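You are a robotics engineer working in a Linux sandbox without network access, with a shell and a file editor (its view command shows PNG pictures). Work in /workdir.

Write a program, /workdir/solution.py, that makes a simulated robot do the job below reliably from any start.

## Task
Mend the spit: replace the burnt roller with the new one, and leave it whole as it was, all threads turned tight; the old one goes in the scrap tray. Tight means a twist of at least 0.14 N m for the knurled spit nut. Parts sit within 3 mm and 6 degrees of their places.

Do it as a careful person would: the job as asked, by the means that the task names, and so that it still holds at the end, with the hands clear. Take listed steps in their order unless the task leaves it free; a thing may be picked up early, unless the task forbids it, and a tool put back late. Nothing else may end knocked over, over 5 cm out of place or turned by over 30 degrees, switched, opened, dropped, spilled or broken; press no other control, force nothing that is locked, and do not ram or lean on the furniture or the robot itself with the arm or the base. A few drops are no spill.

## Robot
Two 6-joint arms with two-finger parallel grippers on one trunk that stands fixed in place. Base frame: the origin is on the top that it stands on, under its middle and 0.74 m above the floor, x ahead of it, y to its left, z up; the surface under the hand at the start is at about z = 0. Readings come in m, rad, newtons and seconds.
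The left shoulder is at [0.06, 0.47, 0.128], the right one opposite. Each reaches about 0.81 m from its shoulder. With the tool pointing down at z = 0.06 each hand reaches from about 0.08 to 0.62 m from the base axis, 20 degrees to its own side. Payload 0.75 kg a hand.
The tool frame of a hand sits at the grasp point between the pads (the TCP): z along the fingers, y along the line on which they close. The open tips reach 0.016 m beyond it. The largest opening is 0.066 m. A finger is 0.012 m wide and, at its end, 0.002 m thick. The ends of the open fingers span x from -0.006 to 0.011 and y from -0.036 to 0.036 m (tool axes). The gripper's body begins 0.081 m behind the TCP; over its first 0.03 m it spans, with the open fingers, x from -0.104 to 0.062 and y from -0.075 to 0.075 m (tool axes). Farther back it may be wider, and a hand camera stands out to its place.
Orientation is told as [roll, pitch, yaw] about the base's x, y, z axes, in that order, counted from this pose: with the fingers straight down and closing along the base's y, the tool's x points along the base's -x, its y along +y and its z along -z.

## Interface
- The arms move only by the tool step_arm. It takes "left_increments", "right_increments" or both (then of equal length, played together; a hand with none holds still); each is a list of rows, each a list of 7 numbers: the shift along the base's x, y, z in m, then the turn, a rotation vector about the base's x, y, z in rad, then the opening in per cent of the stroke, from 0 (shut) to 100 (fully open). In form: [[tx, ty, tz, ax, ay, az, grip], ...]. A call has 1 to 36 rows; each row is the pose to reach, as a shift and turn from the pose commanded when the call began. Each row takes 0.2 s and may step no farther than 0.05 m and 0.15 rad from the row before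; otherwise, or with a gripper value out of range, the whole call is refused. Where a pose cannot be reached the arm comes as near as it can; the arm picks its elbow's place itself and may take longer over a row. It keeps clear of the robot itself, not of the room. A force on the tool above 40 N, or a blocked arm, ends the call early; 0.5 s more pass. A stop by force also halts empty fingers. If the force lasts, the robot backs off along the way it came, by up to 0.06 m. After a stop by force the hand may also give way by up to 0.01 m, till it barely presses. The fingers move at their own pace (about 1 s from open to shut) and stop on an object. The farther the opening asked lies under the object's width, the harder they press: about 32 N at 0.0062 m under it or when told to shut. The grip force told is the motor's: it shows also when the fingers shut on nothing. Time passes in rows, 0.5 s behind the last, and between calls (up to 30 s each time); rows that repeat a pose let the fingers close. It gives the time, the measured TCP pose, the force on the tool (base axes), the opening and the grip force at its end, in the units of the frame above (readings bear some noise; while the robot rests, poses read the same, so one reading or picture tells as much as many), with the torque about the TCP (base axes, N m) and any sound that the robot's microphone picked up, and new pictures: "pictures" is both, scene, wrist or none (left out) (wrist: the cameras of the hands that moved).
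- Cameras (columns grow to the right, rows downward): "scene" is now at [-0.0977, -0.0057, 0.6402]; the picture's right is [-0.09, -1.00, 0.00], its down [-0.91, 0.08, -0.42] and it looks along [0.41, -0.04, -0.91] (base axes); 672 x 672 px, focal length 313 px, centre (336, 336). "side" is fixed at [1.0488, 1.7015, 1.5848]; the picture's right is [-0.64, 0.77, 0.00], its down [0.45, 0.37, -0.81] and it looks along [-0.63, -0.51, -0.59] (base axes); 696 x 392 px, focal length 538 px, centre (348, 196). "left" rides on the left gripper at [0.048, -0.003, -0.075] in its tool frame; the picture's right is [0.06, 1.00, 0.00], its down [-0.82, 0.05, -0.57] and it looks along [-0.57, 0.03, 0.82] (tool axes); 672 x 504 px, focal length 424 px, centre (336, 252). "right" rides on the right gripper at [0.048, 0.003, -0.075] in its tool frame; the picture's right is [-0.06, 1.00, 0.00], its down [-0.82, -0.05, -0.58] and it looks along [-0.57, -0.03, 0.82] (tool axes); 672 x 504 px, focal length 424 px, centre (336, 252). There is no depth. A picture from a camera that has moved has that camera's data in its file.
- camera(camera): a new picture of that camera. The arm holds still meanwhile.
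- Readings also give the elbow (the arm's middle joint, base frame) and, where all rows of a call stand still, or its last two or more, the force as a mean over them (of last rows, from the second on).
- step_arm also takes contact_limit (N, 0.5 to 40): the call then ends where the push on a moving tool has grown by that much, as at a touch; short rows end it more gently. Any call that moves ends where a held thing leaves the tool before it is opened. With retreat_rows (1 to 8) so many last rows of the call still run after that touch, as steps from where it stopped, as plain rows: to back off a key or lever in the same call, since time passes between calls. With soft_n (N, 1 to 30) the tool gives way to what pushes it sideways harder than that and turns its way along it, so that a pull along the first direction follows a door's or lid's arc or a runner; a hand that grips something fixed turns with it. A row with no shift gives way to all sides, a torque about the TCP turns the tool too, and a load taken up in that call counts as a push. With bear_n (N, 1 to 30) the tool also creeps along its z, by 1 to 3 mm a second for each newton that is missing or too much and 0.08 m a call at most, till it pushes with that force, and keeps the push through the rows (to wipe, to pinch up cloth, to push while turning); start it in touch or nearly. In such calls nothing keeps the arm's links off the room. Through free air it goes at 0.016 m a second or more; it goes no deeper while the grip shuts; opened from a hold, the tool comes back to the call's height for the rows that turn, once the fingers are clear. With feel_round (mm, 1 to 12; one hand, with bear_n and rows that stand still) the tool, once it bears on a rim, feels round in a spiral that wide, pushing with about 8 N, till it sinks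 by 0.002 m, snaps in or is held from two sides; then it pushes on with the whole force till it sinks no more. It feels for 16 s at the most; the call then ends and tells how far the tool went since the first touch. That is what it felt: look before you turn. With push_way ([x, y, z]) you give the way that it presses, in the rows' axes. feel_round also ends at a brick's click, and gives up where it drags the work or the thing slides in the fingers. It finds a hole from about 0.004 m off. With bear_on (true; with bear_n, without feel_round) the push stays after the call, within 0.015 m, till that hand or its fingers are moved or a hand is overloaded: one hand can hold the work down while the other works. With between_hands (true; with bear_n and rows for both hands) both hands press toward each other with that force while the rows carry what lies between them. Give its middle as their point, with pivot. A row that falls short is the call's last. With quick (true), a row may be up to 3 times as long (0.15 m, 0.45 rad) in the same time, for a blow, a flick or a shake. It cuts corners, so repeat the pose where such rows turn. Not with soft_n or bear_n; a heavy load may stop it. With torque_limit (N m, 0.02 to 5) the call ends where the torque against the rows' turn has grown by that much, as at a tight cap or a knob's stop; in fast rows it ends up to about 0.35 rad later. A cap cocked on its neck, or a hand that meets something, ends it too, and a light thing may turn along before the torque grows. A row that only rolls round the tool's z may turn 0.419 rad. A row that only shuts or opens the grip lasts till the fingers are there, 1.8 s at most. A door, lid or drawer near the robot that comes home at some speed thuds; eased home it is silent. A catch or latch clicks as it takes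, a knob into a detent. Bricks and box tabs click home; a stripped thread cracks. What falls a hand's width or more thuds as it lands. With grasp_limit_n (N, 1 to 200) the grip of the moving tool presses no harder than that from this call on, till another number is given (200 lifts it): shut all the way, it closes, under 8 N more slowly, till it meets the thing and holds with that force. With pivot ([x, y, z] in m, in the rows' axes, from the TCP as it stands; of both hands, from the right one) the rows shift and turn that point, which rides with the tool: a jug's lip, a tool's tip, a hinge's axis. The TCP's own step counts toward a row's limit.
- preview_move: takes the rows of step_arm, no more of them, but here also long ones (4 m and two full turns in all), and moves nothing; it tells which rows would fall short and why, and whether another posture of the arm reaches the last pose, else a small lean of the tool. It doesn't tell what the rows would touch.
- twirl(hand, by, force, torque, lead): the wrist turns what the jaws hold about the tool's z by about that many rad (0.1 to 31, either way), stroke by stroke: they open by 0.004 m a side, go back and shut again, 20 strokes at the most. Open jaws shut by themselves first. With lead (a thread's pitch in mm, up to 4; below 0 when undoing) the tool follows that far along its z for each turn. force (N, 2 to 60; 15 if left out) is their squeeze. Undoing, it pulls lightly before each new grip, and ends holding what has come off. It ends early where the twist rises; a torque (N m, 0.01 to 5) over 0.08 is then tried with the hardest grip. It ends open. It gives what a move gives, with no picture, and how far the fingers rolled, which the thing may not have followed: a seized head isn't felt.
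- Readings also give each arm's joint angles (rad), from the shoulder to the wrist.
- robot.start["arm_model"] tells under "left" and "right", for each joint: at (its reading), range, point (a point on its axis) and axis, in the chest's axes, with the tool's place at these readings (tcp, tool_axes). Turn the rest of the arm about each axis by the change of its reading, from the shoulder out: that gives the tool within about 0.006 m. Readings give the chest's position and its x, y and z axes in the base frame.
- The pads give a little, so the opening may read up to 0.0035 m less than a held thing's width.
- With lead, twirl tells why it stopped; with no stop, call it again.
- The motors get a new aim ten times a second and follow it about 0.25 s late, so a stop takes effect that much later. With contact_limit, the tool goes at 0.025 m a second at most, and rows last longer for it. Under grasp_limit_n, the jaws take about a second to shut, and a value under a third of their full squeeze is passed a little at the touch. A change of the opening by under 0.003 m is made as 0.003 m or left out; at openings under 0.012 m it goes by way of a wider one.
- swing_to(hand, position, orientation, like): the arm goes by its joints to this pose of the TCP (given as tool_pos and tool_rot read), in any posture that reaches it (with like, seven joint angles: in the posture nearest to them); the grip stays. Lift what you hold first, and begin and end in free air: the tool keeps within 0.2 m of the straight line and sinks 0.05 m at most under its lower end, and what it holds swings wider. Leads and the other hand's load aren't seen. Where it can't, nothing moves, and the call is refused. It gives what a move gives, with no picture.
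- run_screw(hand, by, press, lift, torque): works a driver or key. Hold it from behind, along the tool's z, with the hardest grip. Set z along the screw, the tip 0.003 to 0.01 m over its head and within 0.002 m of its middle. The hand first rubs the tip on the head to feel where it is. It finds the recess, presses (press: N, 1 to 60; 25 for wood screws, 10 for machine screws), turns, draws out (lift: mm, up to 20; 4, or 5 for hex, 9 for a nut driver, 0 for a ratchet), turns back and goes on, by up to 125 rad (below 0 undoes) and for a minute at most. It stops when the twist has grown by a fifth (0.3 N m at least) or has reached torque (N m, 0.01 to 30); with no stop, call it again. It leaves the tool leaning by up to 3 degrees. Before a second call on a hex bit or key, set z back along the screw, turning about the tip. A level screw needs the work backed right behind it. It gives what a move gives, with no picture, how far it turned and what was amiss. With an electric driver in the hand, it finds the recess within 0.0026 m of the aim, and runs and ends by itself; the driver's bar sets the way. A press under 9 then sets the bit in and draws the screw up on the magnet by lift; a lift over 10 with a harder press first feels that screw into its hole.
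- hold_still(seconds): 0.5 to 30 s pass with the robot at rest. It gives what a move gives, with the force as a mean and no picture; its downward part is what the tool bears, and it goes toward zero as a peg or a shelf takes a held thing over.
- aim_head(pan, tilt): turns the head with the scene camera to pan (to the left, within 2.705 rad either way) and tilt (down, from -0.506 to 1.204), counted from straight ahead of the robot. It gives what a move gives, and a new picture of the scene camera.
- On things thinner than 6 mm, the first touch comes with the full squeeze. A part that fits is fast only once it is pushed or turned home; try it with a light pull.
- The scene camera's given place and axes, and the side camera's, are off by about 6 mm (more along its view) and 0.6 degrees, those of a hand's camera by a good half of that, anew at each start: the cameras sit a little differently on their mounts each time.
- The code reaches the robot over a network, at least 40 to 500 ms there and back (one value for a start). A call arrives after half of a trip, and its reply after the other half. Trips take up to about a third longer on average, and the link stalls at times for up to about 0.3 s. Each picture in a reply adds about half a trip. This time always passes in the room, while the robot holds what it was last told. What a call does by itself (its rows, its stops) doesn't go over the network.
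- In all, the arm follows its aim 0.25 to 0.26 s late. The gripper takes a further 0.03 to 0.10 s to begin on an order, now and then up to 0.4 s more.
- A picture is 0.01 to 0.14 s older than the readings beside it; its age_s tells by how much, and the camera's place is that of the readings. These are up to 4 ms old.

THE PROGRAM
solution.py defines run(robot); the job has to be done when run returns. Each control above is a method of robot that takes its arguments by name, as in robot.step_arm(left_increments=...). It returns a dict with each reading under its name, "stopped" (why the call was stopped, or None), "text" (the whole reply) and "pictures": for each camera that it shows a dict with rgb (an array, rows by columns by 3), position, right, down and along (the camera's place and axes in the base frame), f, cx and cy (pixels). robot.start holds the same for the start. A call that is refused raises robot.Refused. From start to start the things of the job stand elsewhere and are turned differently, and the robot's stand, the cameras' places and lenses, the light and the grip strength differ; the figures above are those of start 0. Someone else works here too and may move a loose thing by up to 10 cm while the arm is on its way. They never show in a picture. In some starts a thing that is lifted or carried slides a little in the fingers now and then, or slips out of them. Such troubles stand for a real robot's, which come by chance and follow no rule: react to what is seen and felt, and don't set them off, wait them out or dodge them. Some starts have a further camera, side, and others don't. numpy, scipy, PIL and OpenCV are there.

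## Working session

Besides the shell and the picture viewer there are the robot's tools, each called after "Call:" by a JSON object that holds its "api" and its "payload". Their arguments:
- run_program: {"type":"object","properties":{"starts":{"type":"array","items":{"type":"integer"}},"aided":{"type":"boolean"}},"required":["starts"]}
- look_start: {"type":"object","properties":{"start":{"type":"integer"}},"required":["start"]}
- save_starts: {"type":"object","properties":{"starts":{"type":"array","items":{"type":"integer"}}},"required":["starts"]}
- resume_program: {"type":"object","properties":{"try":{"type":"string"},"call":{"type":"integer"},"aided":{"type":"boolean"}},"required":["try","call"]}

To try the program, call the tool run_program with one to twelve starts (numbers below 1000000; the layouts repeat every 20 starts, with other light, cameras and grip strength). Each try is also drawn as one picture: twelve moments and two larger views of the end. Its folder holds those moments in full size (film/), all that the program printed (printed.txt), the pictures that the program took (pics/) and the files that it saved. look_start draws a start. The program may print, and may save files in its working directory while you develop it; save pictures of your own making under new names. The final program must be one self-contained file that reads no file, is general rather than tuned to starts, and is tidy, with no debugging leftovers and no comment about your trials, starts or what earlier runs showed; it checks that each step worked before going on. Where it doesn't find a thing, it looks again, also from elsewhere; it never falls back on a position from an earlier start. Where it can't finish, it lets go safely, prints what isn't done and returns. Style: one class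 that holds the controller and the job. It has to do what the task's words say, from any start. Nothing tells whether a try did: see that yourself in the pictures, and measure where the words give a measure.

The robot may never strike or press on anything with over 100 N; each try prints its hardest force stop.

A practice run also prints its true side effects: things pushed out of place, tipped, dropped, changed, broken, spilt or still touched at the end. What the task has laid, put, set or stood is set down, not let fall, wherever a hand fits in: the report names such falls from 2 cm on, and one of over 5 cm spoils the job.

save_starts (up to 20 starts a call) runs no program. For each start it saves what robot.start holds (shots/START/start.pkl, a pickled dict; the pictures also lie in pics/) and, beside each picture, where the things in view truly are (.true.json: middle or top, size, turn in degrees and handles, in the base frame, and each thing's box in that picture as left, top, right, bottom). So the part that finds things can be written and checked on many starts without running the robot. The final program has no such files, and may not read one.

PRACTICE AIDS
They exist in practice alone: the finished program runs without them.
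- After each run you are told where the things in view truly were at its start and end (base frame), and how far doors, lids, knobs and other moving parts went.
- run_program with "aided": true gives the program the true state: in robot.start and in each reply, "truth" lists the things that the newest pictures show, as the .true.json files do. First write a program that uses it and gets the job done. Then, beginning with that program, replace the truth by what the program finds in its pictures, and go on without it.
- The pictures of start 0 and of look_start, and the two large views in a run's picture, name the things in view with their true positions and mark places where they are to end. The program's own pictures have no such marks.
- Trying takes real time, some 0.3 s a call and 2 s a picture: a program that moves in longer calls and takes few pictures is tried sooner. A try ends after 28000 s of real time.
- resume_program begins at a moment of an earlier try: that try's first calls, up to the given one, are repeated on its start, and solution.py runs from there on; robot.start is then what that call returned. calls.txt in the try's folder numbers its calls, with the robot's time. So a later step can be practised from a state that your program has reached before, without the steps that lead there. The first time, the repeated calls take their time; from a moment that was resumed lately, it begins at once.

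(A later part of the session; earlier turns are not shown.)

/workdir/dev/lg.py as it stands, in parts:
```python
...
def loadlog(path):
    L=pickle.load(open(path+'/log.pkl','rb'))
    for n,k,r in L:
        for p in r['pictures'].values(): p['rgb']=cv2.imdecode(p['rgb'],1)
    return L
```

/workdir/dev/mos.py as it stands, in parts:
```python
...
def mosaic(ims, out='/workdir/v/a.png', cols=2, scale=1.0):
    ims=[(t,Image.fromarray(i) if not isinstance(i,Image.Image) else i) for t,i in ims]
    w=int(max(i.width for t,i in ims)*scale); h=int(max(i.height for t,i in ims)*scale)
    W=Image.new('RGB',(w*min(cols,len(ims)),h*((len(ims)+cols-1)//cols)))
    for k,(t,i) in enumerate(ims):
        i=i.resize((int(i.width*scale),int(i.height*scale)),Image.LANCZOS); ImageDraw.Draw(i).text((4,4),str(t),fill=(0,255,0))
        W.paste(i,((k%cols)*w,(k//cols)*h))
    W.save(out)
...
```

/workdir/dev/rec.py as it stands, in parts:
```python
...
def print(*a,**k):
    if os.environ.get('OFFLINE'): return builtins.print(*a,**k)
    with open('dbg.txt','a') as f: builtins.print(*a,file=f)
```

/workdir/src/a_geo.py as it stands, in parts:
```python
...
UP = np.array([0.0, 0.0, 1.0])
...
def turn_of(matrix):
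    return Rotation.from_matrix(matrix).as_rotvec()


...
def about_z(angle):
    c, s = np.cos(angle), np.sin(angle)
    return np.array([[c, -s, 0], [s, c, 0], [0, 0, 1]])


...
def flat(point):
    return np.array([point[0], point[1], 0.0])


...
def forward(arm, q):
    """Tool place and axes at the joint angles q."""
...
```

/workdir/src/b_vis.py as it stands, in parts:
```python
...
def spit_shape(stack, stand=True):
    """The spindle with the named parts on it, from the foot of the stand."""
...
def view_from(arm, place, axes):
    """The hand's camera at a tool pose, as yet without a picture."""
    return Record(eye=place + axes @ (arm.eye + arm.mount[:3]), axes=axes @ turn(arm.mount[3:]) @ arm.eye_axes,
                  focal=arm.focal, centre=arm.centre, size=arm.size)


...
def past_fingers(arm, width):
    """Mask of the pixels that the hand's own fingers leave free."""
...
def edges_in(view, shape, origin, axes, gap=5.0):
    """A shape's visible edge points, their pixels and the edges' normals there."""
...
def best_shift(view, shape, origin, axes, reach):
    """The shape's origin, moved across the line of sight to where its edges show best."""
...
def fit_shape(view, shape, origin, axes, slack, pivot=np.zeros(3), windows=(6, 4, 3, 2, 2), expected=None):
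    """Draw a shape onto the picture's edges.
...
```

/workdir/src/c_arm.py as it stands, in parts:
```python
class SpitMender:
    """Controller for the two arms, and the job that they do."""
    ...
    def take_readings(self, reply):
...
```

```bash
cd /workdir && cat src/b_vis.py src/c_arm.py
```

```text
# ---------------------------------------------------------------- shapes

def shape_of(cones=(), rims=(), lines=(), screens=()):
    """Cones are (low z, high z, low radius, high radius), rims (radius, z); screens only hide edges."""
    return Record(cones=list(cones), rims=list(rims), lines=[np.array(line) for line in lines], screens=list(screens))


def part_of(cones, rims, seat, grip, width):
    """A part's shape from its foot up, its foot's height on the spit, and where and how wide it is gripped."""
    return Record(shape=shape_of(cones, rims), height=cones[-1][1], seat=seat, grip=grip, width=width)


def roller(low, high, seat):
    return part_of([(0, 0.032, low, high)], [(low, 0), (high, 0.032), (0.0045, 0.032)], seat, 0.031, low + high)


PARTS = {
    "large roller": roller(0.0278, 0.0238, 0.093),
    "burnt roller": roller(0.0238, 0.0200, 0.125),
    "new roller": roller(0.0238, 0.0200, 0.125),
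    "small roller": roller(0.0200, 0.0160, 0.157),
    "disc": part_of([(0, 0.008, 0.017, 0.017)], [(0.017, 0), (0.017, 0.008), (0.0055, 0.008)], 0.189, 0.016, 0.033),
    "nut": part_of([(0.003, 0.014, 0.0137, 0.0137)], [(0.0137, 0.003), (0.0137, 0.014), (0.0042, 0.014)], 0.1977, 0.019, 0.0265),
    "cap": part_of([(0, 0.017, 0.009, 0.009), (0.017, 0.023, 0.009, 0.004)], [(0.009, 0), (0.004, 0.023)], 0.213, 0.021, 0.017),
}
PIN_TIP = 0.226


def spit_shape(stack, stand=True):
    """The spindle with the named parts on it, from the foot of the stand."""
    cones, rims, top = [(0.090, 0.093, 0.03, 0.03)], [(0.03, 0.093), (0.0278, 0.093)], 0.093
    for name in stack:
        part = PARTS[name]
        cones += [(low + part.seat, high + part.seat, *radii) for low, high, *radii in part.shape.cones]
        rims += [(radius, z + part.seat) for radius, z in part.shape.rims if radius > 0.0056 and (z > 0 or name == "disc")]
        top = part.seat + part.height
    if top < 0.2:
        cones.append((top, 0.21, 0.004, 0.004))
    if "cap" in stack:
        rims.append((0.004, top))
    else:
        cones.append((0.212, 0.2245, 0.0025, 0.0025))
    corners = np.array([(1, 1, 0), (-1, 1, 0), (-1, -1, 0), (1, -1, 0)]) * 0.068 + 0.014 * UP
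    lines = [(0.95 * a + 0.05 * b, 0.05 * a + 0.95 * b) for a, b in zip(corners, np.roll(corners, 1, 0))]
    return shape_of(cones, rims, lines if stand else (), [(0.014, 0.06, 0.024, 0.021)])


def finger_points(points, width, side):
    return (np.array(points) + [0, width / 2, 0]) * [1, side, 1]


def finger_shape(width):
    edges = [[(0.0075, 0, 0.0162), (-0.001, 0, 0.0165)], [(-0.0035, 0.0006, 0.0113), (-0.020, 0.0051, -0.030)],
             [(0.0083, 0.0048, 0.0126), (0.0135, 0.0188, -0.0164)]]
    return shape_of(lines=[finger_points(edge, width, side) for side in (1, -1) for edge in edges])


def screened(points, eye, cones):
    """Which of the points a cone hides from the eye."""
    sight = eye - points
    rise = np.where(np.abs(sight[:, 2]) < 1e-9, 1e-9, sight[:, 2])
    hidden = np.zeros(len(points), bool)
    for low, high, low_radius, high_radius in cones:
        ends = (np.array([[low + 1e-4], [high - 1e-4]]) - points[:, 2]) / rise
        first, last = np.maximum(ends.min(0), 0), np.minimum(ends.max(0), 1)
        taper = (high_radius - low_radius) / (high - low)
        radius, growth = low_radius - 2e-4 + taper * (points[:, 2] - low), taper * rise
        a = (sight[:, :2] ** 2).sum(1) - growth**2
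        b = (points[:, :2] * sight[:, :2]).sum(1) - radius * growth
        c = (points[:, :2] ** 2).sum(1) - radius**2
        nearest = np.clip(-b / np.where(np.abs(a) < 1e-12, 1e-12, a), first, last)
        hidden |= (first < last) & (np.min([a * t * t + 2 * b * t + c for t in (first, last, nearest)], 0) < 0)
    return hidden


def outline(shape, eye, spacing):
    """Points and directions of the edges that an eye sees, spacing rad apart, in the shape's own axes."""
    points, ways, lines = [], [], list(shape.lines)
    for radius, z in shape.rims:
        count = int(np.clip(2 * np.pi * radius / norm(eye - z * UP) / spacing, 10, 90))
        angle = (np.arange(count) + 0.5) * 2 * np.pi / count
        points.append(np.stack([radius * np.cos(angle), radius * np.sin(angle), z + 0 * angle], 1))
        ways.append(np.stack([-np.sin(angle), np.cos(angle), 0 * angle], 1))
    for low, high, low_radius, high_radius in shape.cones:
        share = (low_radius + (high_radius - low_radius) * (eye[2] - low) / (high - low)) / max(norm(eye[:2]), 1e-9)
        for side in (1, -1) if abs(share) < 1 else ():
            out = about_z(bearing(eye) + side * np.arccos(share))[:, 0]
            lines.append((low_radius * out + low * UP, high_radius * out + high * UP))
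    for a, b in lines:
        count = int(np.clip(norm(np.cross(b - a, unit(eye - a))) / norm(eye - a) / spacing, 1, 36))
        points.append(a + (np.arange(count)[:, None] + 0.5) / count * (b - a))
        ways.append(np.tile(unit(b - a), (count, 1)))
    points, ways = np.concatenate(points), np.concatenate(ways)
    seen = ~screened(points, eye, shape.cones + shape.screens)
    return points[seen], ways[seen]


# ---------------------------------------------------------------- pictures

def view_from(arm, place, axes):
    """The hand's camera at a tool pose, as yet without a picture."""
    return Record(eye=place + axes @ (arm.eye + arm.mount[:3]), axes=axes @ turn(arm.mount[3:]) @ arm.eye_axes,
                  focal=arm.focal, centre=arm.centre, size=arm.size)


def project(view, points):
    local = (points - view.eye) @ view.axes
    return view.centre + view.focal * local[..., :2] / np.maximum(local[..., 2:], 1e-3)


def rays(view, pixels):
    pixels = np.asarray(pixels, float)
    return unit(np.concatenate([(pixels - view.centre) / view.focal, np.ones_like(pixels[..., :1])], -1) @ view.axes.T)


def onto_level(view, pixels, height):
    way = rays(view, pixels)
    return view.eye + way * (height - view.eye[2]) / np.minimum(way[..., 2:], -0.05)


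def sample(image, pixels):
    pixels = pixels.astype(np.float32)
    return cv2.remap(image, pixels[..., 0], pixels[..., 1], cv2.INTER_LINEAR, borderMode=cv2.BORDER_REPLICATE)


def silhouette(view, shape, origin, axes):
    """Mask of the pixels that a shape's cones cover."""
    mask = np.zeros(view.size, np.uint8)
    ring = np.array([about_z(angle)[:, 0] for angle in np.arange(24) * np.pi / 12])
    for low, high, low_radius, high_radius in shape.cones + shape.screens:
        points = np.concatenate([low_radius * ring + low * UP, high_radius * ring + high * UP]) @ axes.T + origin
        cv2.fillConvexPoly(mask, cv2.convexHull(np.clip(project(view, points), -5000, 5000).astype(np.int32)), 1)
    return mask


def past_fingers(arm, width):
    """Mask of the pixels that the hand's own fingers leave free."""
    view = view_from(arm, np.zeros(3), np.eye(3))
    free = np.pad(np.ones(np.subtract(arm.size, 8), np.uint8), 4)
    corners = [(0.0095, -0.001, 0.017), (-0.002, -0.001, 0.017), (-0.036, 0.008, -0.065), (-0.03, 0.3, -0.06),
               (0.0185, 0.3, -0.032), (0.0175, 0.026, -0.032)]
    for side in (1, -1):
        cv2.fillPoly(free, [project(view, finger_points(corners, width, side)).astype(np.int32)], 0)
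    return free


def edges_in(view, shape, origin, axes, gap=5.0):
    """A shape's visible edge points, their pixels and the edges' normals there."""
    points, ways = outline(shape, (view.eye - origin) @ axes, gap / view.focal)
    places = points @ axes.T + origin
    pixels = project(view, places)
    along = unit(project(view, places + 1e-4 * ways @ axes.T) - pixels)
    return points, pixels, along[:, ::-1] * [1, -1]


def is_free(view, pixels):
    return sample(view.free, pixels[None] if pixels.ndim == 2 else pixels).reshape(pixels.shape[:-1]) > 0


def contrast(view, pixels, normals):
    return norm(sample(view.lab, pixels + 0.75 * normals) - sample(view.lab, pixels - 0.75 * normals)) / 1.5


def nearest_edges(view, pixels, normals, window):
    """Distance along each normal to the likeliest edge within the window, and its contrast."""
    shifts = np.arange(-window, window + 0.1, 0.5)
    strength = contrast(view, pixels[:, None] + shifts[:, None] * normals[:, None], normals[:, None])
    inner = strength[:, 1:-1]
    peak = (inner >= strength[:, :-2]) & (inner > strength[:, 2:])
    score = peak * inner / (inner + 4) * np.exp(-0.5 * (shifts[1:-1] / (0.7 * window)) ** 2)
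    rows, best = np.arange(len(pixels)), score.argmax(1) + 1
    before, at, after = (strength[rows, best + step] for step in (-1, 0, 1))
    fine = np.clip(0.5 * (before - after) / np.minimum(before - 2 * at + after, -1e-6), -0.5, 0.5)
    return shifts[best] + 0.5 * fine, at * (score.max(1) > 0)


def best_shift(view, shape, origin, axes, reach):
    """The shape's origin, moved across the line of sight to where its edges show best."""
    _, pixels, normals = edges_in(view, shape, origin, axes, 7)
    steps = np.arange(-reach, reach + 1, 2.0)
    shifts = np.stack(np.meshgrid(steps, steps), -1).reshape(-1, 1, 2)
    strength = contrast(view, pixels + shifts, normals)
    score = (strength / (strength + 4) * is_free(view, pixels + shifts)).mean(1)
    best = shifts[cv2.GaussianBlur(score.reshape(len(steps), -1), (0, 0), 0.7).argmax(), 0]
    middle = pixels.mean(0)
    distance = norm(origin + axes @ (UP * max([cone[1] for cone in shape.cones], default=0) / 2) - view.eye)
    return origin + (rays(view, middle + best) - rays(view, middle)) * distance


def fit_shape(view, shape, origin, axes, slack, pivot=np.zeros(3), windows=(6, 4, 3, 2, 2), expected=None):
    """Draw a shape onto the picture's edges.

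    slack tells how far its pivot may shift along, and it may turn about, the base's axes from the expected pose.
    The score is the share of its visible edge points that the picture bears out.
    """
    home, home_axes = expected or (origin, axes)
    stiffness = 4 / np.square(slack)
    for window in windows:
        points, pixels, normals = edges_in(view, shape, origin, axes)
        free = is_free(view, pixels)
        if free.sum() < 12:
            return Record(origin=origin, axes=axes, score=0.0, seen=0.0, points=points[:0], good=free[:0])
        points, pixels, normals = points[free], pixels[free], normals[free]
        shift, strength = nearest_edges(view, pixels, normals, window)
        targets = pixels + shift[:, None] * normals
        for _ in range(4):
            places, centre = points @ axes.T + origin, origin + axes @ pivot
            local = (places - view.eye) @ view.axes
            miss = ((targets - project(view, places)) * normals).sum(1)
            depth = -(normals * local[:, :2]).sum(1, keepdims=True) / local[:, 2:]
            pull = view.focal / local[:, 2:] * np.hstack([normals, depth]) @ view.axes.T
            slopes = np.hstack([pull, np.cross(places - centre, pull)])
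            weights = strength**2 / (strength**2 + 4) / (1 + (miss / (0.3 * window)) ** 2) ** 2
            back = np.concatenate([home + home_axes @ pivot - centre, turn_of(home_axes @ axes.T)])
            step = np.linalg.solve(slopes.T * weights @ slopes + np.diag(stiffness),
                                   slopes.T @ (weights * miss) + stiffness * back)
            axes = turn(step[3:]) @ axes
            origin = centre + step[:3] - axes @ pivot
    good = (np.abs(miss) < 1.0) & (strength > 1.5)
    return Record(origin=origin, axes=axes, score=good.mean(), seen=free.mean(), points=points, good=good,
                  targets=targets, normals=normals, weights=weights)


class SpitMender:
    """Controller for the two arms, and the job that they do."""

    def __init__(self, robot):
        self.robot = robot
        self.arms = [make_arm(robot.start, name) for name in ("left", "right")]
        self.heard = ""
        self.take_readings(robot.start)

    # ------------------------------------------------------------ moving the arms

    def take_readings(self, reply):
        for arm in self.arms:
            angles = np.delete(reply[arm.name + "_joint angles"], 2) * [-arm.side, 1, 1, -arm.side, 1, -arm.side]
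            exact = inverse(arm, *tool_reading(reply, arm.name), angles)
            arm.q = exact if np.abs(exact - angles).max() < 0.01 else angles
            arm.width = reply[arm.name + "_gripper_width"]
            arm.torque = np.array(reply[arm.name + "_ft_torque"])
        self.heard += "".join(line for line in reply["text"].splitlines() if line.startswith("heard"))

    def anchor(self, arm):
        """Name the present pose as the aim, so that the aim is known from here on."""
        start = self.robot.start
        self.take_readings(self.robot.swing_to(hand=arm.name, position=start[arm.name + "_tool_pos"],
                                               orientation=start[arm.name + "_tool_rot"],
                                               like=start[arm.name + "_joint angles"]))

    def joints(self, arm):
        return arm.q + arm.offset

    def pose(self, arm):
        return forward(arm, self.joints(arm))

    def send(self, arm, aims, grips=None, **options):
        """Play rows that aim at the given tool poses, in the frame of the readings."""
        place, axes = arm.aim
        grips = grips or [arm.grip] * len(aims)
        rows, last = [], np.zeros(3)
        for (aim, aim_axes), grip in zip(aims, grips):
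            swing = turn_of(aim_axes @ axes.T)
            last = min((swing + 2 * np.pi * laps * unit(swing) for laps in (-1, 0, 1)), key=lambda s: norm(s - last))
            rows.append([*(aim - place).tolist(), *last.tolist(), float(grip)])
        reply = self.robot.step_arm(**{arm.name + "_increments": rows}, **options)
        self.take_readings(reply)
        arm.grip = grips[-1]
        cut_short = reply["stopped"] or "commanded pose" in reply["text"]
        arm.aim = tool_reading(reply, arm.name) if cut_short else aims[-1]
        return reply

    def follow(self, arm, path, free=True, look=False):
        """Take the true joint angles along a path, aiming ahead by what friction and weight hold back."""
        q, way, aims = arm.q, np.zeros(6), []
        for angles in path:
            goal = angles - arm.offset
            moved = np.abs(goal - q) > 6e-4
            way, q = np.where(moved, np.sign(goal - q), way), np.where(moved, goal, q)
            aims.append(forward(arm, goal + sag(arm, goal) + FRICTION * way))
        aims += aims[-1:] * look
        before = arm.q
        for first in range(0, len(aims), 36):
            pictures = "wrist" if look and first + 36 >= len(aims) else "none"
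            reply = self.send(arm, aims[first:first + 36], quick=True, pictures=pictures)
            if reply["stopped"]:
                return reply
        if free:
            sure = way * (arm.q - before) > 0.004
            arm.bias = np.clip(arm.bias + 0.35 * sure * np.clip(goal - arm.q, -0.01, 0.01), -0.03, 0.03)
        return reply

    def straight(self, arm, q, place, axes, step):
        """Joint path on which the tool goes in a line from the angles q to a pose."""
        here, here_axes = forward(arm, q)
        swing = turn_of(axes @ here_axes.T)
        count = int(max(norm(place - here) / step, norm(swing) / 0.1)) + 1
        path = [q]
        for share in np.arange(1, count + 1) / count:
            path.append(inverse(arm, here + share * (place - here), turn(share * swing) @ here_axes, path[-1]))
        return path[1:]

    def sweep(self, arm, q, goal):
        """Joint path from q to goal on which the tool's height changes evenly."""
        (here, _), (there, _) = forward(arm, q), forward(arm, goal)
        change = np.abs(goal - q)
        count = int(max(norm(there - here) / 0.035, change[:5].max() / 0.11, (change[5] + change[0]) / 0.33)) + 1
        path = []
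        for share in np.arange(1, count + 1) / count:
            angles = q + share * (goal - q)
            place, axes = forward(arm, angles)
            low = here[2] + share * (there[2] - here[2]) - place[2]
            path.append(inverse(arm, place + low * UP, axes, angles) if low > 0.002 and abs(angles[4]) > 0.4 else angles)
        return path
```

```bash
cd /workdir && cat dev/rec.py dev/lg.py dev/s1.py dev/mos.py; ls runs/018_start100; ls shots/0 shots/0/pics
```

```text
# ================= dev =================
import pickle, traceback, time
np.set_printoptions(precision=4, suppress=True, linewidth=200)
class Recorder:
    def __init__(s, robot):
        s.robot=robot; s.start=robot.start; s.Refused=robot.Refused; s.log=[]; s.keep('start',{},robot.start); s.last=robot.start; s.truth={}; s.note(robot.start)
    def note(s,r):
        for t in r.get('truth') or []: s.truth[t['name']]=t
    def keep(s,name,k,r):
        r=dict(r); r['pictures']={c:{**p,'rgb':cv2.imencode('.png',p['rgb'])[1]} for c,p in (r.get('pictures') or {}).items() if c in('left','right')}
        s.log.append((name,k,r))
    def __getattr__(s,name):
        def call(**k):
            r=getattr(s.robot,name)(**k); s.keep(name,k,r); s.note(r)
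            if 'time_s' in r: s.last=r
            if r.get('stopped') or 'reach' in r['text'] or 'heard' in r['text']:
                print('   !!',len(s.log)-1,[l[:170] for l in r['text'].split('\n') if not l.startswith(('time_s','left_','right_','chest','head ','left joints','right joints'))])
            return r
        return call
    def save(s): pickle.dump(s.log,open('log.pkl','wb'))

import builtins
import os
def print(*a,**k):
    if os.environ.get('OFFLINE'): return builtins.print(*a,**k)
    with open('dbg.txt','a') as f: builtins.print(*a,file=f)
import pickle,glob,cv2,numpy as np
def loadlog(path):
    L=pickle.load(open(path+'/log.pkl','rb'))
    for n,k,r in L:
        for p in r['pictures'].values(): p['rgb']=cv2.imdecode(p['rgb'],1)
    return L
def view_plan(arm, centre, count=4):
    rng=np.random.default_rng(0); pool=[]; free=past_fingers(arm,STROKE); shape=spit_shape(list(PARTS)[:2]+list(PARTS)[3:])
    for _ in range(1500):
        eye=centre+rng.uniform([-.3,-.35,.36],[.35,.35,.46]); sight=unit(centre+.1*UP-eye)
        axes=turn(sight*rng.uniform(-.9,.9))@attitude(bearing(sight),np.arccos(-sight[2])-rng.uniform(.3,.55))
        place=eye-axes@arm.eye; q=inverse(arm,place,axes)
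        if within_reach(arm,q) and q[4]>.6 and q[1]>-.5 and q[2]>.8 and place[2]>.315 and eye[0]>.08 and -.95<sight[2]<-.65:
            view=view_from(arm,place,axes); view.free=free
            if is_free(view,edges_in(view,shape,centre,np.eye(3),15)[1]).mean()>.8: pool.append(q)
    pool=np.array(pool); W=np.array([1.5,1,1,1,1,.35]); pick=[arm.q]
    while len(pick)<=count: pick.append(pool[np.argmax(np.min([norm((pool-p)*W) for p in pick],0))])
    return sorted(pick[1:],key=lambda q:arm.side*q[5]),len(pool)
SURV=((.36,.35,-18),(.28,.36,0),(.2,.39,22))
def run(robot):
    R=Recorder(robot); m=SpitMender(R)
    try:
        homes={}
        for arm in m.arms: m.anchor(arm); print(R.last['time_s'],(arm.q*1).round(2),(m.pose(arm)[0]-arm.aim[0])*1e3)
        for arm in m.arms:
            homes[arm.name]=home=inverse(arm,np.array([.3,.47*arm.side,.35]),attitude(0))
        for arm in m.arms[1:]:
            if abs(m.pose(arm)[0][1])<.38: m.follow(arm,m.sweep(arm,arm.q,homes[arm.name]))
        for arm in m.arms:
            for y,z,lean in SURV:
                q=inverse(arm,np.array([.31,y*arm.side,z]),attitude(-arm.side*np.pi/2,np.radians(lean)))
                r=m.follow(arm,m.sweep(arm,arm.q,q),look=True); print(r['time_s'],arm.name,q.round(2),within_reach(arm,q),((arm.q-q)*1e3).round(1),((m.pose(arm)[0]-forward(arm,q)[0])*1e3).round(1))
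            c=flat(R.truth['spit stand']['centre'])
            for q in view_plan(arm,c)[0]:
                r=m.follow(arm,m.sweep(arm,arm.q,q),look=True); print(r['time_s'],arm.name,q.round(2),((arm.q-q)*1e3).round(1),((m.pose(arm)[0]-forward(arm,q)[0])*1e3).round(1))
            if arm.side>0: m.follow(arm,m.sweep(arm,arm.q,homes[arm.name]))
            print(arm.bias*1e3)
        rng=np.random.default_rng(1)
        for base in ([.25,-.08,.29],[.3,-.25,.29]):
            A=attitude(1.0,.15); m.follow(arm,m.sweep(arm,arm.q,inverse(arm,np.array(base),A)))
            for i in range(4):
                t=np.array(base)+rng.uniform(-.025,.025,3)*[1,1,.5]; m.follow(arm,m.straight(arm,arm.q,t,A,.02)); e=[(m.pose(arm)[0]-t)*1e3]
                for j in range(2): m.follow(arm,[inverse(arm,t,A,arm.q)]); e.append((m.pose(arm)[0]-t)*1e3)
                print(np.round(e,1).tolist())
        print(arm.bias*1e3)
    finally: R.save()
import sys, pickle
from PIL import Image, ImageDraw
def load(run): 
    import glob
    return pickle.load(open(glob.glob(f'/workdir/runs/{int(run):03d}_*/log.pkl')[0],'rb'))
def mosaic(ims, out='/workdir/v/a.png', cols=2, scale=1.0):
    ims=[(t,Image.fromarray(i) if not isinstance(i,Image.Image) else i) for t,i in ims]
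    w=int(max(i.width for t,i in ims)*scale); h=int(max(i.height for t,i in ims)*scale)
    W=Image.new('RGB',(w*min(cols,len(ims)),h*((len(ims)+cols-1)//cols)))
    for k,(t,i) in enumerate(ims):
        i=i.resize((int(i.width*scale),int(i.height*scale)),Image.LANCZOS); ImageDraw.Draw(i).text((4,4),str(t),fill=(0,255,0))
        W.paste(i,((k%cols)*w,(k//cols)*h))
    W.save(out)
if __name__=='__main__':
    L=load(sys.argv[1]); cam=sys.argv[2]; idx=[int(x) for x in sys.argv[3].split(',')]
    mosaic([(i,L[i][2]['pictures'][cam]['rgb']) for i in idx], cols=int(sys.argv[4]) if len(sys.argv)>4 else 2, scale=float(sys.argv[5]) if len(sys.argv)>5 else 1)
calls.txt
film
film.png
log.pkl
pics
printed.txt
solution.py
shots/0:
pics
start.pkl

shots/0/pics:
000_left.json
000_left.png
000_left.true.json
000_right.json
000_right.png
000_right.true.json
000_scene.json
000_scene.png
000_scene.true.json
000_side.json
000_side.png
000_side.true.json
```

View /workdir/start0/pics/000_side.png

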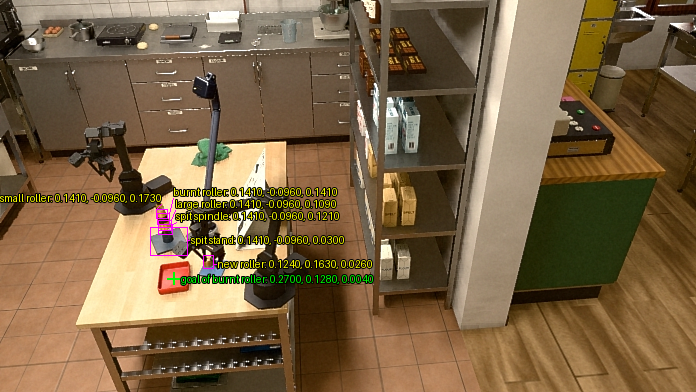

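View /workdir/start0/pics/000_scene.png

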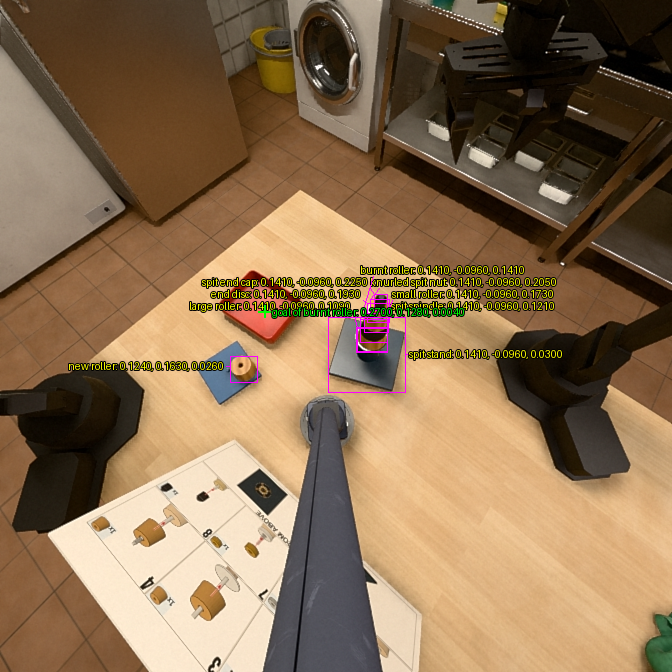

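```bash
cd /workdir && cat runs/018_start100/printed.txt | head -80; cat runs/018_start100/calls.txt; cat shots/0/pics/000_scene.true.json | head -c 3500
```

```text
4.2 left [-0.6  -0.12  1.33  0.3   2.1   1.1 ] True [  3.6  22.8 -32.2  -9.9  12.8   3.8] [ 3.7 -3.8  1.6]
6.1 left [-0.65 -0.05  1.18  0.    2.01  0.92] True [ -3.9  18.  -25.5  -6.9   9.   -8.7] [ 1.8 -4.5  1.2]
7.9 left [-0.66 -0.01  1.08 -0.31  1.82  0.79] True [  8.    8.5 -10.3  -7.8  -0.8   6. ] [ 3.3 -0.7  0.5]
10.9 left [-1.2   0.09  1.15 -0.37  1.66 -0.55] [ -6.3   1.4   0.9  13.4  -3.4 -10.4] [ 0.1 -0.8 -1.6]
13.3 left [-1.26 -0.37  1.75 -0.06  1.16  0.96] [-1.8  1.5 -3.9  1.5  7.6  1.8] [-0.6  0.4  0.2]
16.4 left [-1.3   0.15  0.86  0.19  1.82  1.27] [ 1.1 -0.8  0.7 -4.8 -3.   1.6] [-0.3 -0.5  0.2]
19.0 left [-0.9  -0.23  1.59 -0.44  1.28  1.92] [ 2.1  4.6 -4.2  2.1 12.8 -0.8] [ 0.2  1.  -1.4]
[ -0.047  -11.3826  12.7862   3.693   -6.7825  -1.2891]
24.5 right [ 0.6  -0.12  1.33 -0.3   2.1  -1.1 ] True [ -3.5   7.4 -15.3   8.3  12.6  -6. ] [-0.1  0.9  1.7]
26.3 right [ 0.65 -0.05  1.18  0.    2.01 -0.92] True [-3.3  7.7 -8.5 12.5  7.4  1.8] [ 0.   1.5 -0.1]
28.2 right [ 0.66 -0.01  1.07  0.31  1.82 -0.79] True [ 0.3  6.1  0.8 10.2 -5.9 -1.3] [ 0.6  3.1 -1.6]
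31.1 right [ 1.23  0.09  0.96 -0.21  2.11 -1.34] [ -0.2   9.  -15.    6.7  19.7   4.9] [-1.7 -0.4  0.6]
33.8 right [ 1.19 -0.47  1.7  -0.07  1.52 -1.51] [-5.7  3.4 -9.   8.3 11.7 -6.1] [-0.3 -0.7  1.3]
36.2 right [ 0.55 -0.47  1.74  0.49  1.61 -2.25] [  8.6  10.2 -17.6 -14.9  19.3  17.1] [-0.1 -0.8  1. ]
38.4 right [ 0.04 -0.15  1.22  0.68  2.1  -2.4 ] [  6.1   4.  -10.6  -9.    8.    9.7] [-0.3 -0.2  0.6]
[  1.6581 -16.6135  19.8402  -8.4952 -20.7793  -2.7236]
1 2.0 s step_arm
2 4.2 s step_arm
3 6.1 s step_arm
4 7.9 s step_arm
5 10.9 s step_arm
6 13.3 s step_arm
7 16.4 s step_arm
8 19.0 s step_arm
9 22.2 s step_arm
10 24.5 s step_arm
11 26.3 s step_arm
12 28.2 s step_arm
13 31.1 s step_arm
14 33.8 s step_arm
15 36.2 s step_arm
16 38.4 s step_arm
{"time_s": 0.0, "things": [{"name": "spit stand", "centre": [0.141, -0.096, 0.03], "size": [0.136, 0.136, 0.06], "yaw": 69.0, "tilt": 0, "foot_top_z": [0.0, 0.06], "box": [328, 317, 405, 392]}, {"name": "spit spindle", "centre": [0.141, -0.096, 0.121], "size": [0.06, 0.06, 0.21], "yaw": 69.0, "tilt": 0, "foot_top_z": [0.016, 0.226], "box": [356, 327, 387, 352]}, {"name": "large roller", "centre": [0.141, -0.096, 0.109], "size": [0.054, 0.054, 0.032], "yaw": 69.0, "tilt": 0, "foot_top_z": [0.093, 0.125], "box": [357, 328, 387, 351]}, {"name": "new roller", "centre": [0.124, 0.163, 0.026], "size": [0.046, 0.046, 0.032], "yaw": 50.0, "tilt": 0, "foot_top_z": [0.01, 0.042], "box": [230, 356, 257, 382]}, {"name": "small roller", "centre": [0.141, -0.096, 0.173], "size": [0.039, 0.039, 0.032], "yaw": 69.0, "tilt": 0, "foot_top_z": [0.157, 0.189], "box": [364, 313, 388, 332]}, {"name": "end disc", "centre": [0.141, -0.096, 0.193], "size": [0.032, 0.034, 0.008], "yaw": 69.0, "tilt": 0, "foot_top_z": [0.189, 0.197], "box": [367, 303, 389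, 322]}, {"name": "knurled spit nut", "centre": [0.141, -0.096, 0.205], "size": [0.027, 0.028, 0.014], "yaw": 69.0, "tilt": 0, "foot_top_z": [0.198, 0.212], "box": [370, 299, 389, 317]}, {"name": "spit end cap", "centre": [0.141, -0.096, 0.225], "size": [0.018, 0.018, 0.023], "yaw": 69.0, "tilt": 0, "foot_top_z": [0.213, 0.236], "box": [374, 294, 387, 310]}, {"name": "burnt roller", "centre": [0.141, -0.096, 0.141], "size": [0.046, 0.046, 0.032], "yaw": 69.0, "tilt": 0, "foot_top_z": [0.125, 0.157], "box": [360, 319, 387, 342]}, {"name": "cone spit scrap", "top": [0.27, 0.128, 0.004], "size": [0.144, 0.114], "yaw": 51.0}]}
```

```bash
cd /workdir && cat > dev/ds.py <<'EOF'
import sys,glob,pickle,os
os.environ['OFFLINE']='1'
sys.path.insert(0,'/workdir/dev')
from lg import loadlog
from mos import mosaic
import numpy as np, cv2
np.set_printoptions(precision=4, suppress=True, linewidth=200)
def path(s): return glob.glob(f'/workdir/runs/01[89]_start{s}')[0]
def src(*names):
    return ''.join(open(f).read() for f in sorted(glob.glob('/workdir/src/*.py')))
EOF
cat > dev/u1.py <<'EOF'
from ds import *
s=int(sys.argv[1]); L=loadlog(path(s))
ims=[]
for i,(n,k,r) in enumerate(L):
    for c,p in r['pictures'].items(): ims.append((f'{i} {c}',p['rgb']))
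mosaic(ims,cols=4,scale=0.6)
EOF
cd dev && python u1.py 100
```

```text
(no output)
```

View /workdir/v/a.png

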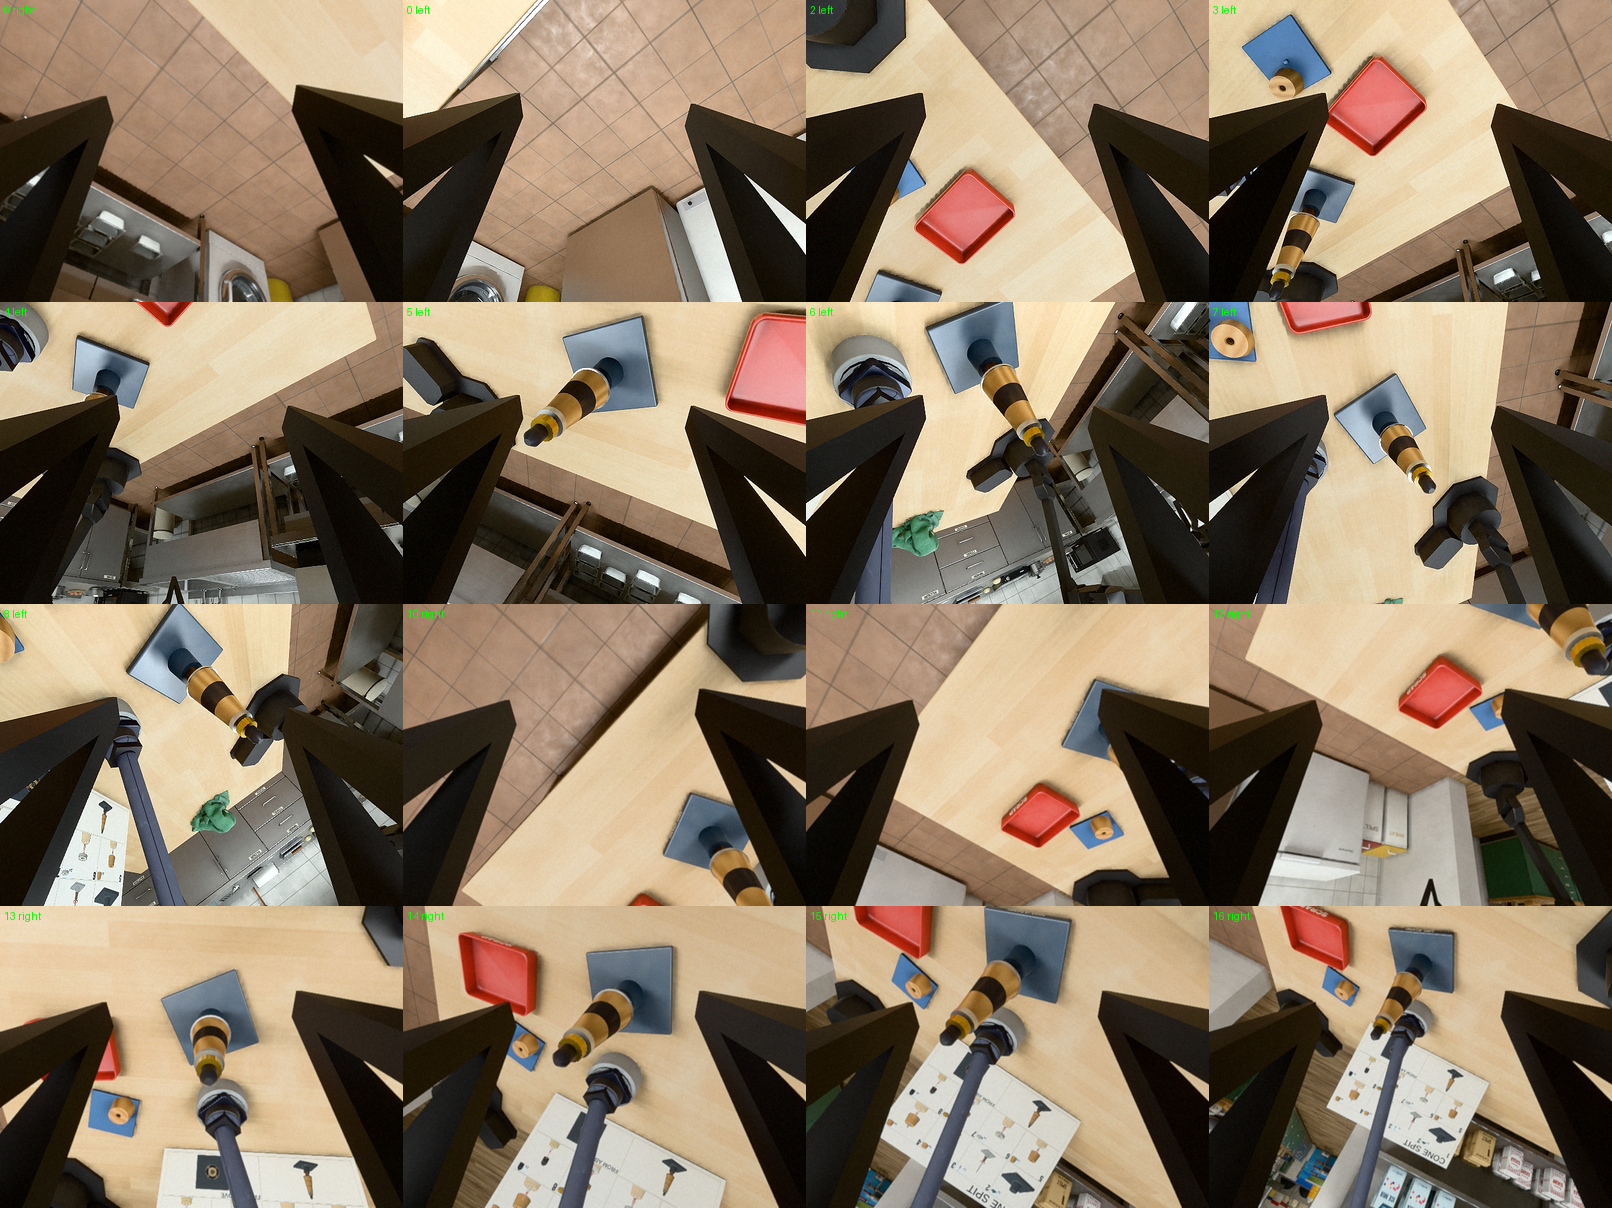

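```bash
cd /workdir/dev && cat > u2.py <<'EOF'
from ds import *
ims=[]
for s in range(100,120):
    L=loadlog(path(s))
    P=[p['rgb'] for n,k,r in L[1:] for c,p in r['pictures'].items()]
    ims.append((f'{s}',P[int(sys.argv[1])]))
mosaic(ims,cols=5,scale=0.5)
EOF
python u2.py 4
```

```text
(no output)
```

View /workdir/v/a.png

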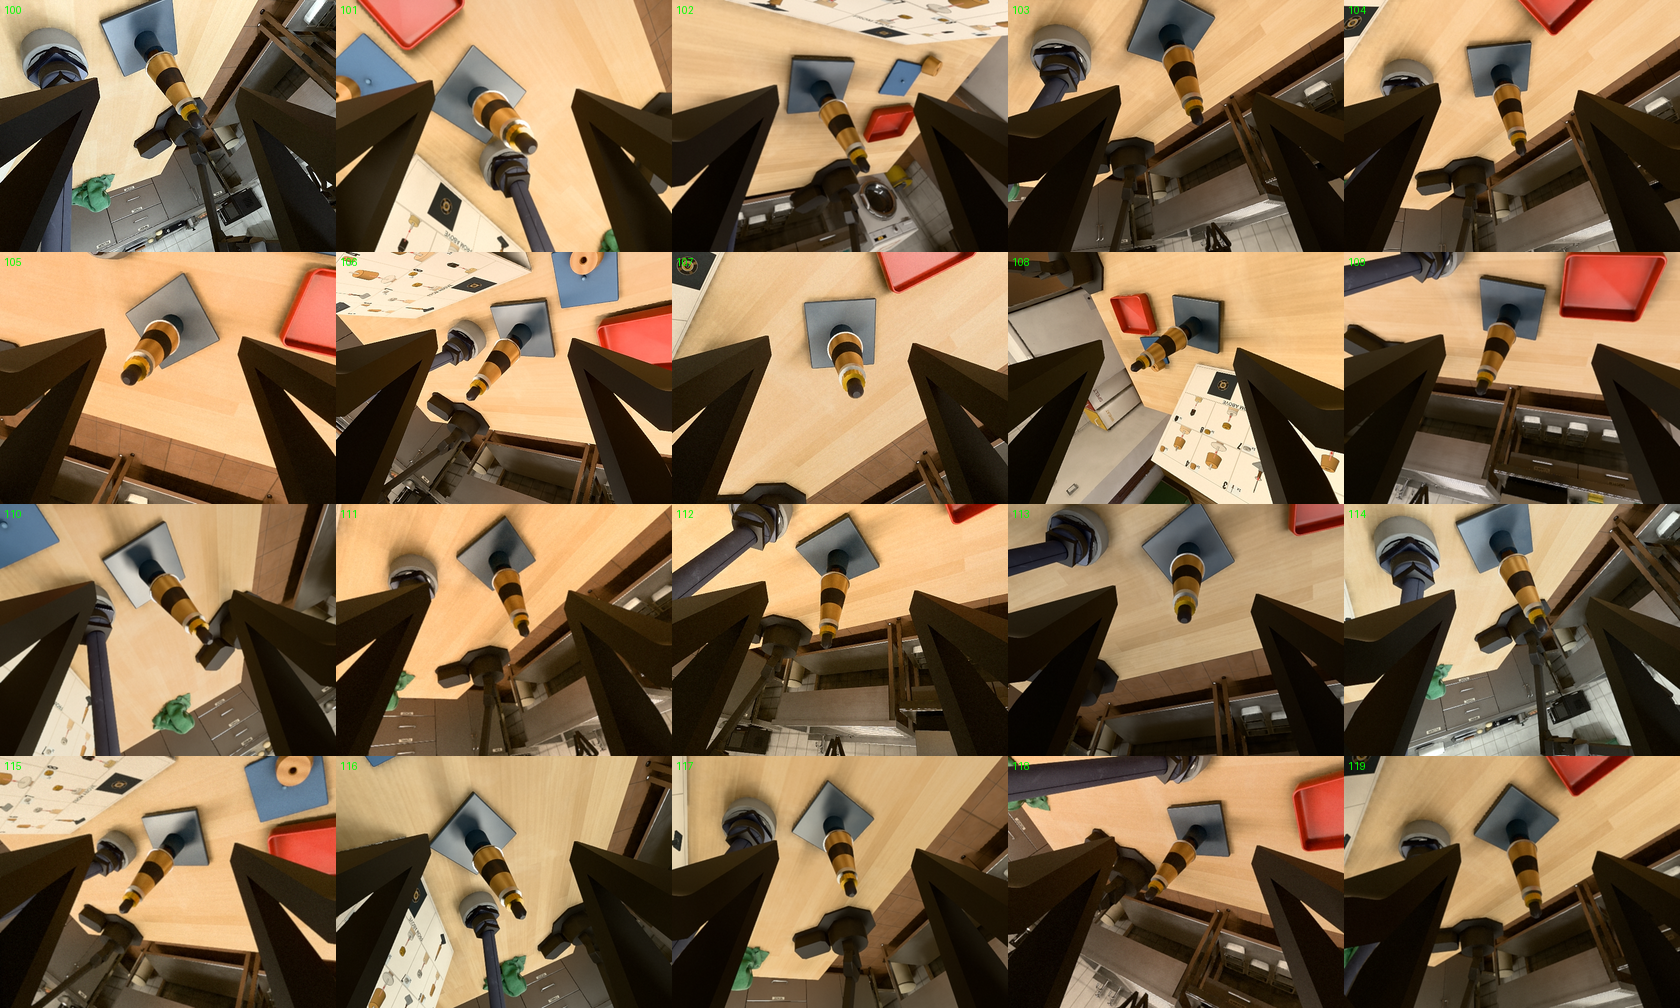

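```bash
cd /workdir/dev && cat > u3.py <<'EOF'
from ds import *
exec(src())
import time
FULL=["large roller","burnt roller","small roller","disc","nut","cap"]
def make_view(arm, picture):
    view = Record(arm=arm, q=arm.q, width=arm.width, rgb=picture["rgb"], free=past_fingers(arm, arm.width))
    view.lab = cv2.GaussianBlur(cv2.cvtColor(picture["rgb"].astype(np.float32) / 255, cv2.COLOR_RGB2Lab), (0, 0), 0.8)
    return place_view(view)
def place_view(view):
    vars(view).update(vars(view_from(view.arm, *forward(view.arm, view.q + view.arm.offset))))
    return view
def load(s):
    L=loadlog(path(s)); rob=Record(start=L[0][2]); m=SpitMender(rob); views=[]; T={}
    for n,k,r in L:
        for t in r.get('truth') or []: T.setdefault(t['name'],t)
    for n,k,r in L[1:]:
        m.take_readings(r)
        for arm in m.arms:
            if arm.name in r['pictures']: views.append(make_view(arm,r['pictures'][arm.name]))
    return m,views,T
def draw(view,shape,origin,axes,img=None,col=(0,255,0)):
    img=view.rgb.copy() if img is None else img
    _,px,_=edges_in(view,shape,origin,axes,3)
    for x,y in px:
        if 0<=x<671 and 0<=y<503: img[int(round(y)),int(round(x))]=col
    return img
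if __name__=='__main__':
    s=int(sys.argv[1]); m,views,T=load(s); c=flat(T['spit stand']['centre']); A=about_z(np.radians(T['spit stand']['yaw'])); sh=spit_shape(FULL)
    ims=[]
    for i,v in enumerate(views):
        t=time.time(); o=best_shift(v,sh,c,A,70); t1=time.time(); f=fit_shape(v,sh,o,A,[.02]*3+[.06]*3,0.1*UP,windows=(9,6,4,3,2,2))
        print(i,v.arm.name,round(f.score,2),round(f.seen,2),((f.origin-c)*1e3).round(1),np.degrees(turn_of(f.axes@A.T)).round(1),round(t1-t,3),round(time.time()-t1,3))
        ims.append((i,draw(v,sh,f.origin,f.axes,draw(v,sh,c,A,None,(255,0,255)))))
    mosaic(ims[3:7]+ims[10:12],cols=3,scale=.8)
EOF
python u3.py 100
```

```text
0 left 0.21 0.42 [  6.8  36.4 -51.7] [-0.2  0.3 -0.2] 0.089 0.022
1 left 0.93 0.84 [-21.5  -7.   15.4] [-1.9  1.2 -1.7] 0.062 0.024
2 left 0.25 0.86 [ 46.   31.7 -63.2] [0.3 0.2 0.3] 0.054 0.021
3 left 0.86 1.0 [-14.1  -4.8   9.2] [-1.3  1.7 -1.3] 0.089 0.023
4 left 0.88 0.98 [-13.3  -3.7   7.6] [-1.1  1.5 -0.8] 0.068 0.022
5 left 0.88 1.0 [-17.8   0.    6. ] [-0.9  1.8 -1.7] 0.062 0.022
6 left 0.89 1.0 [-10.8  -8.9  14.6] [-2.1  1.  -0.8] 0.059 0.023
7 right 0.69 0.39 [-5.3  3.7 22.6] [ 2.1  0.3 -0.3] 0.054 0.02
8 right 0.12 0.93 [68.  52.4 30.9] [ 0.5 -1.4 -0. ] 0.059 0.024
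9 right 0.86 0.59 [-11.2   0.5  14.5] [1.6 1.  0.3] 0.062 0.021
10 right 0.94 1.0 [-12.1   0.1  10.7] [1.  2.  0.4] 0.064 0.022
11 right 0.94 1.0 [-13.4   0.6  11.5] [ 1.2  2.4 -0.1] 0.08 0.024
12 right 0.84 1.0 [-6.1 11.5 17.5] [2.2 1.6 1. ] 0.064 0.023
13 right 0.87 1.0 [-0.5 14.2 16.9] [ 2.1 -0.   0.5] 0.05 0.021
```

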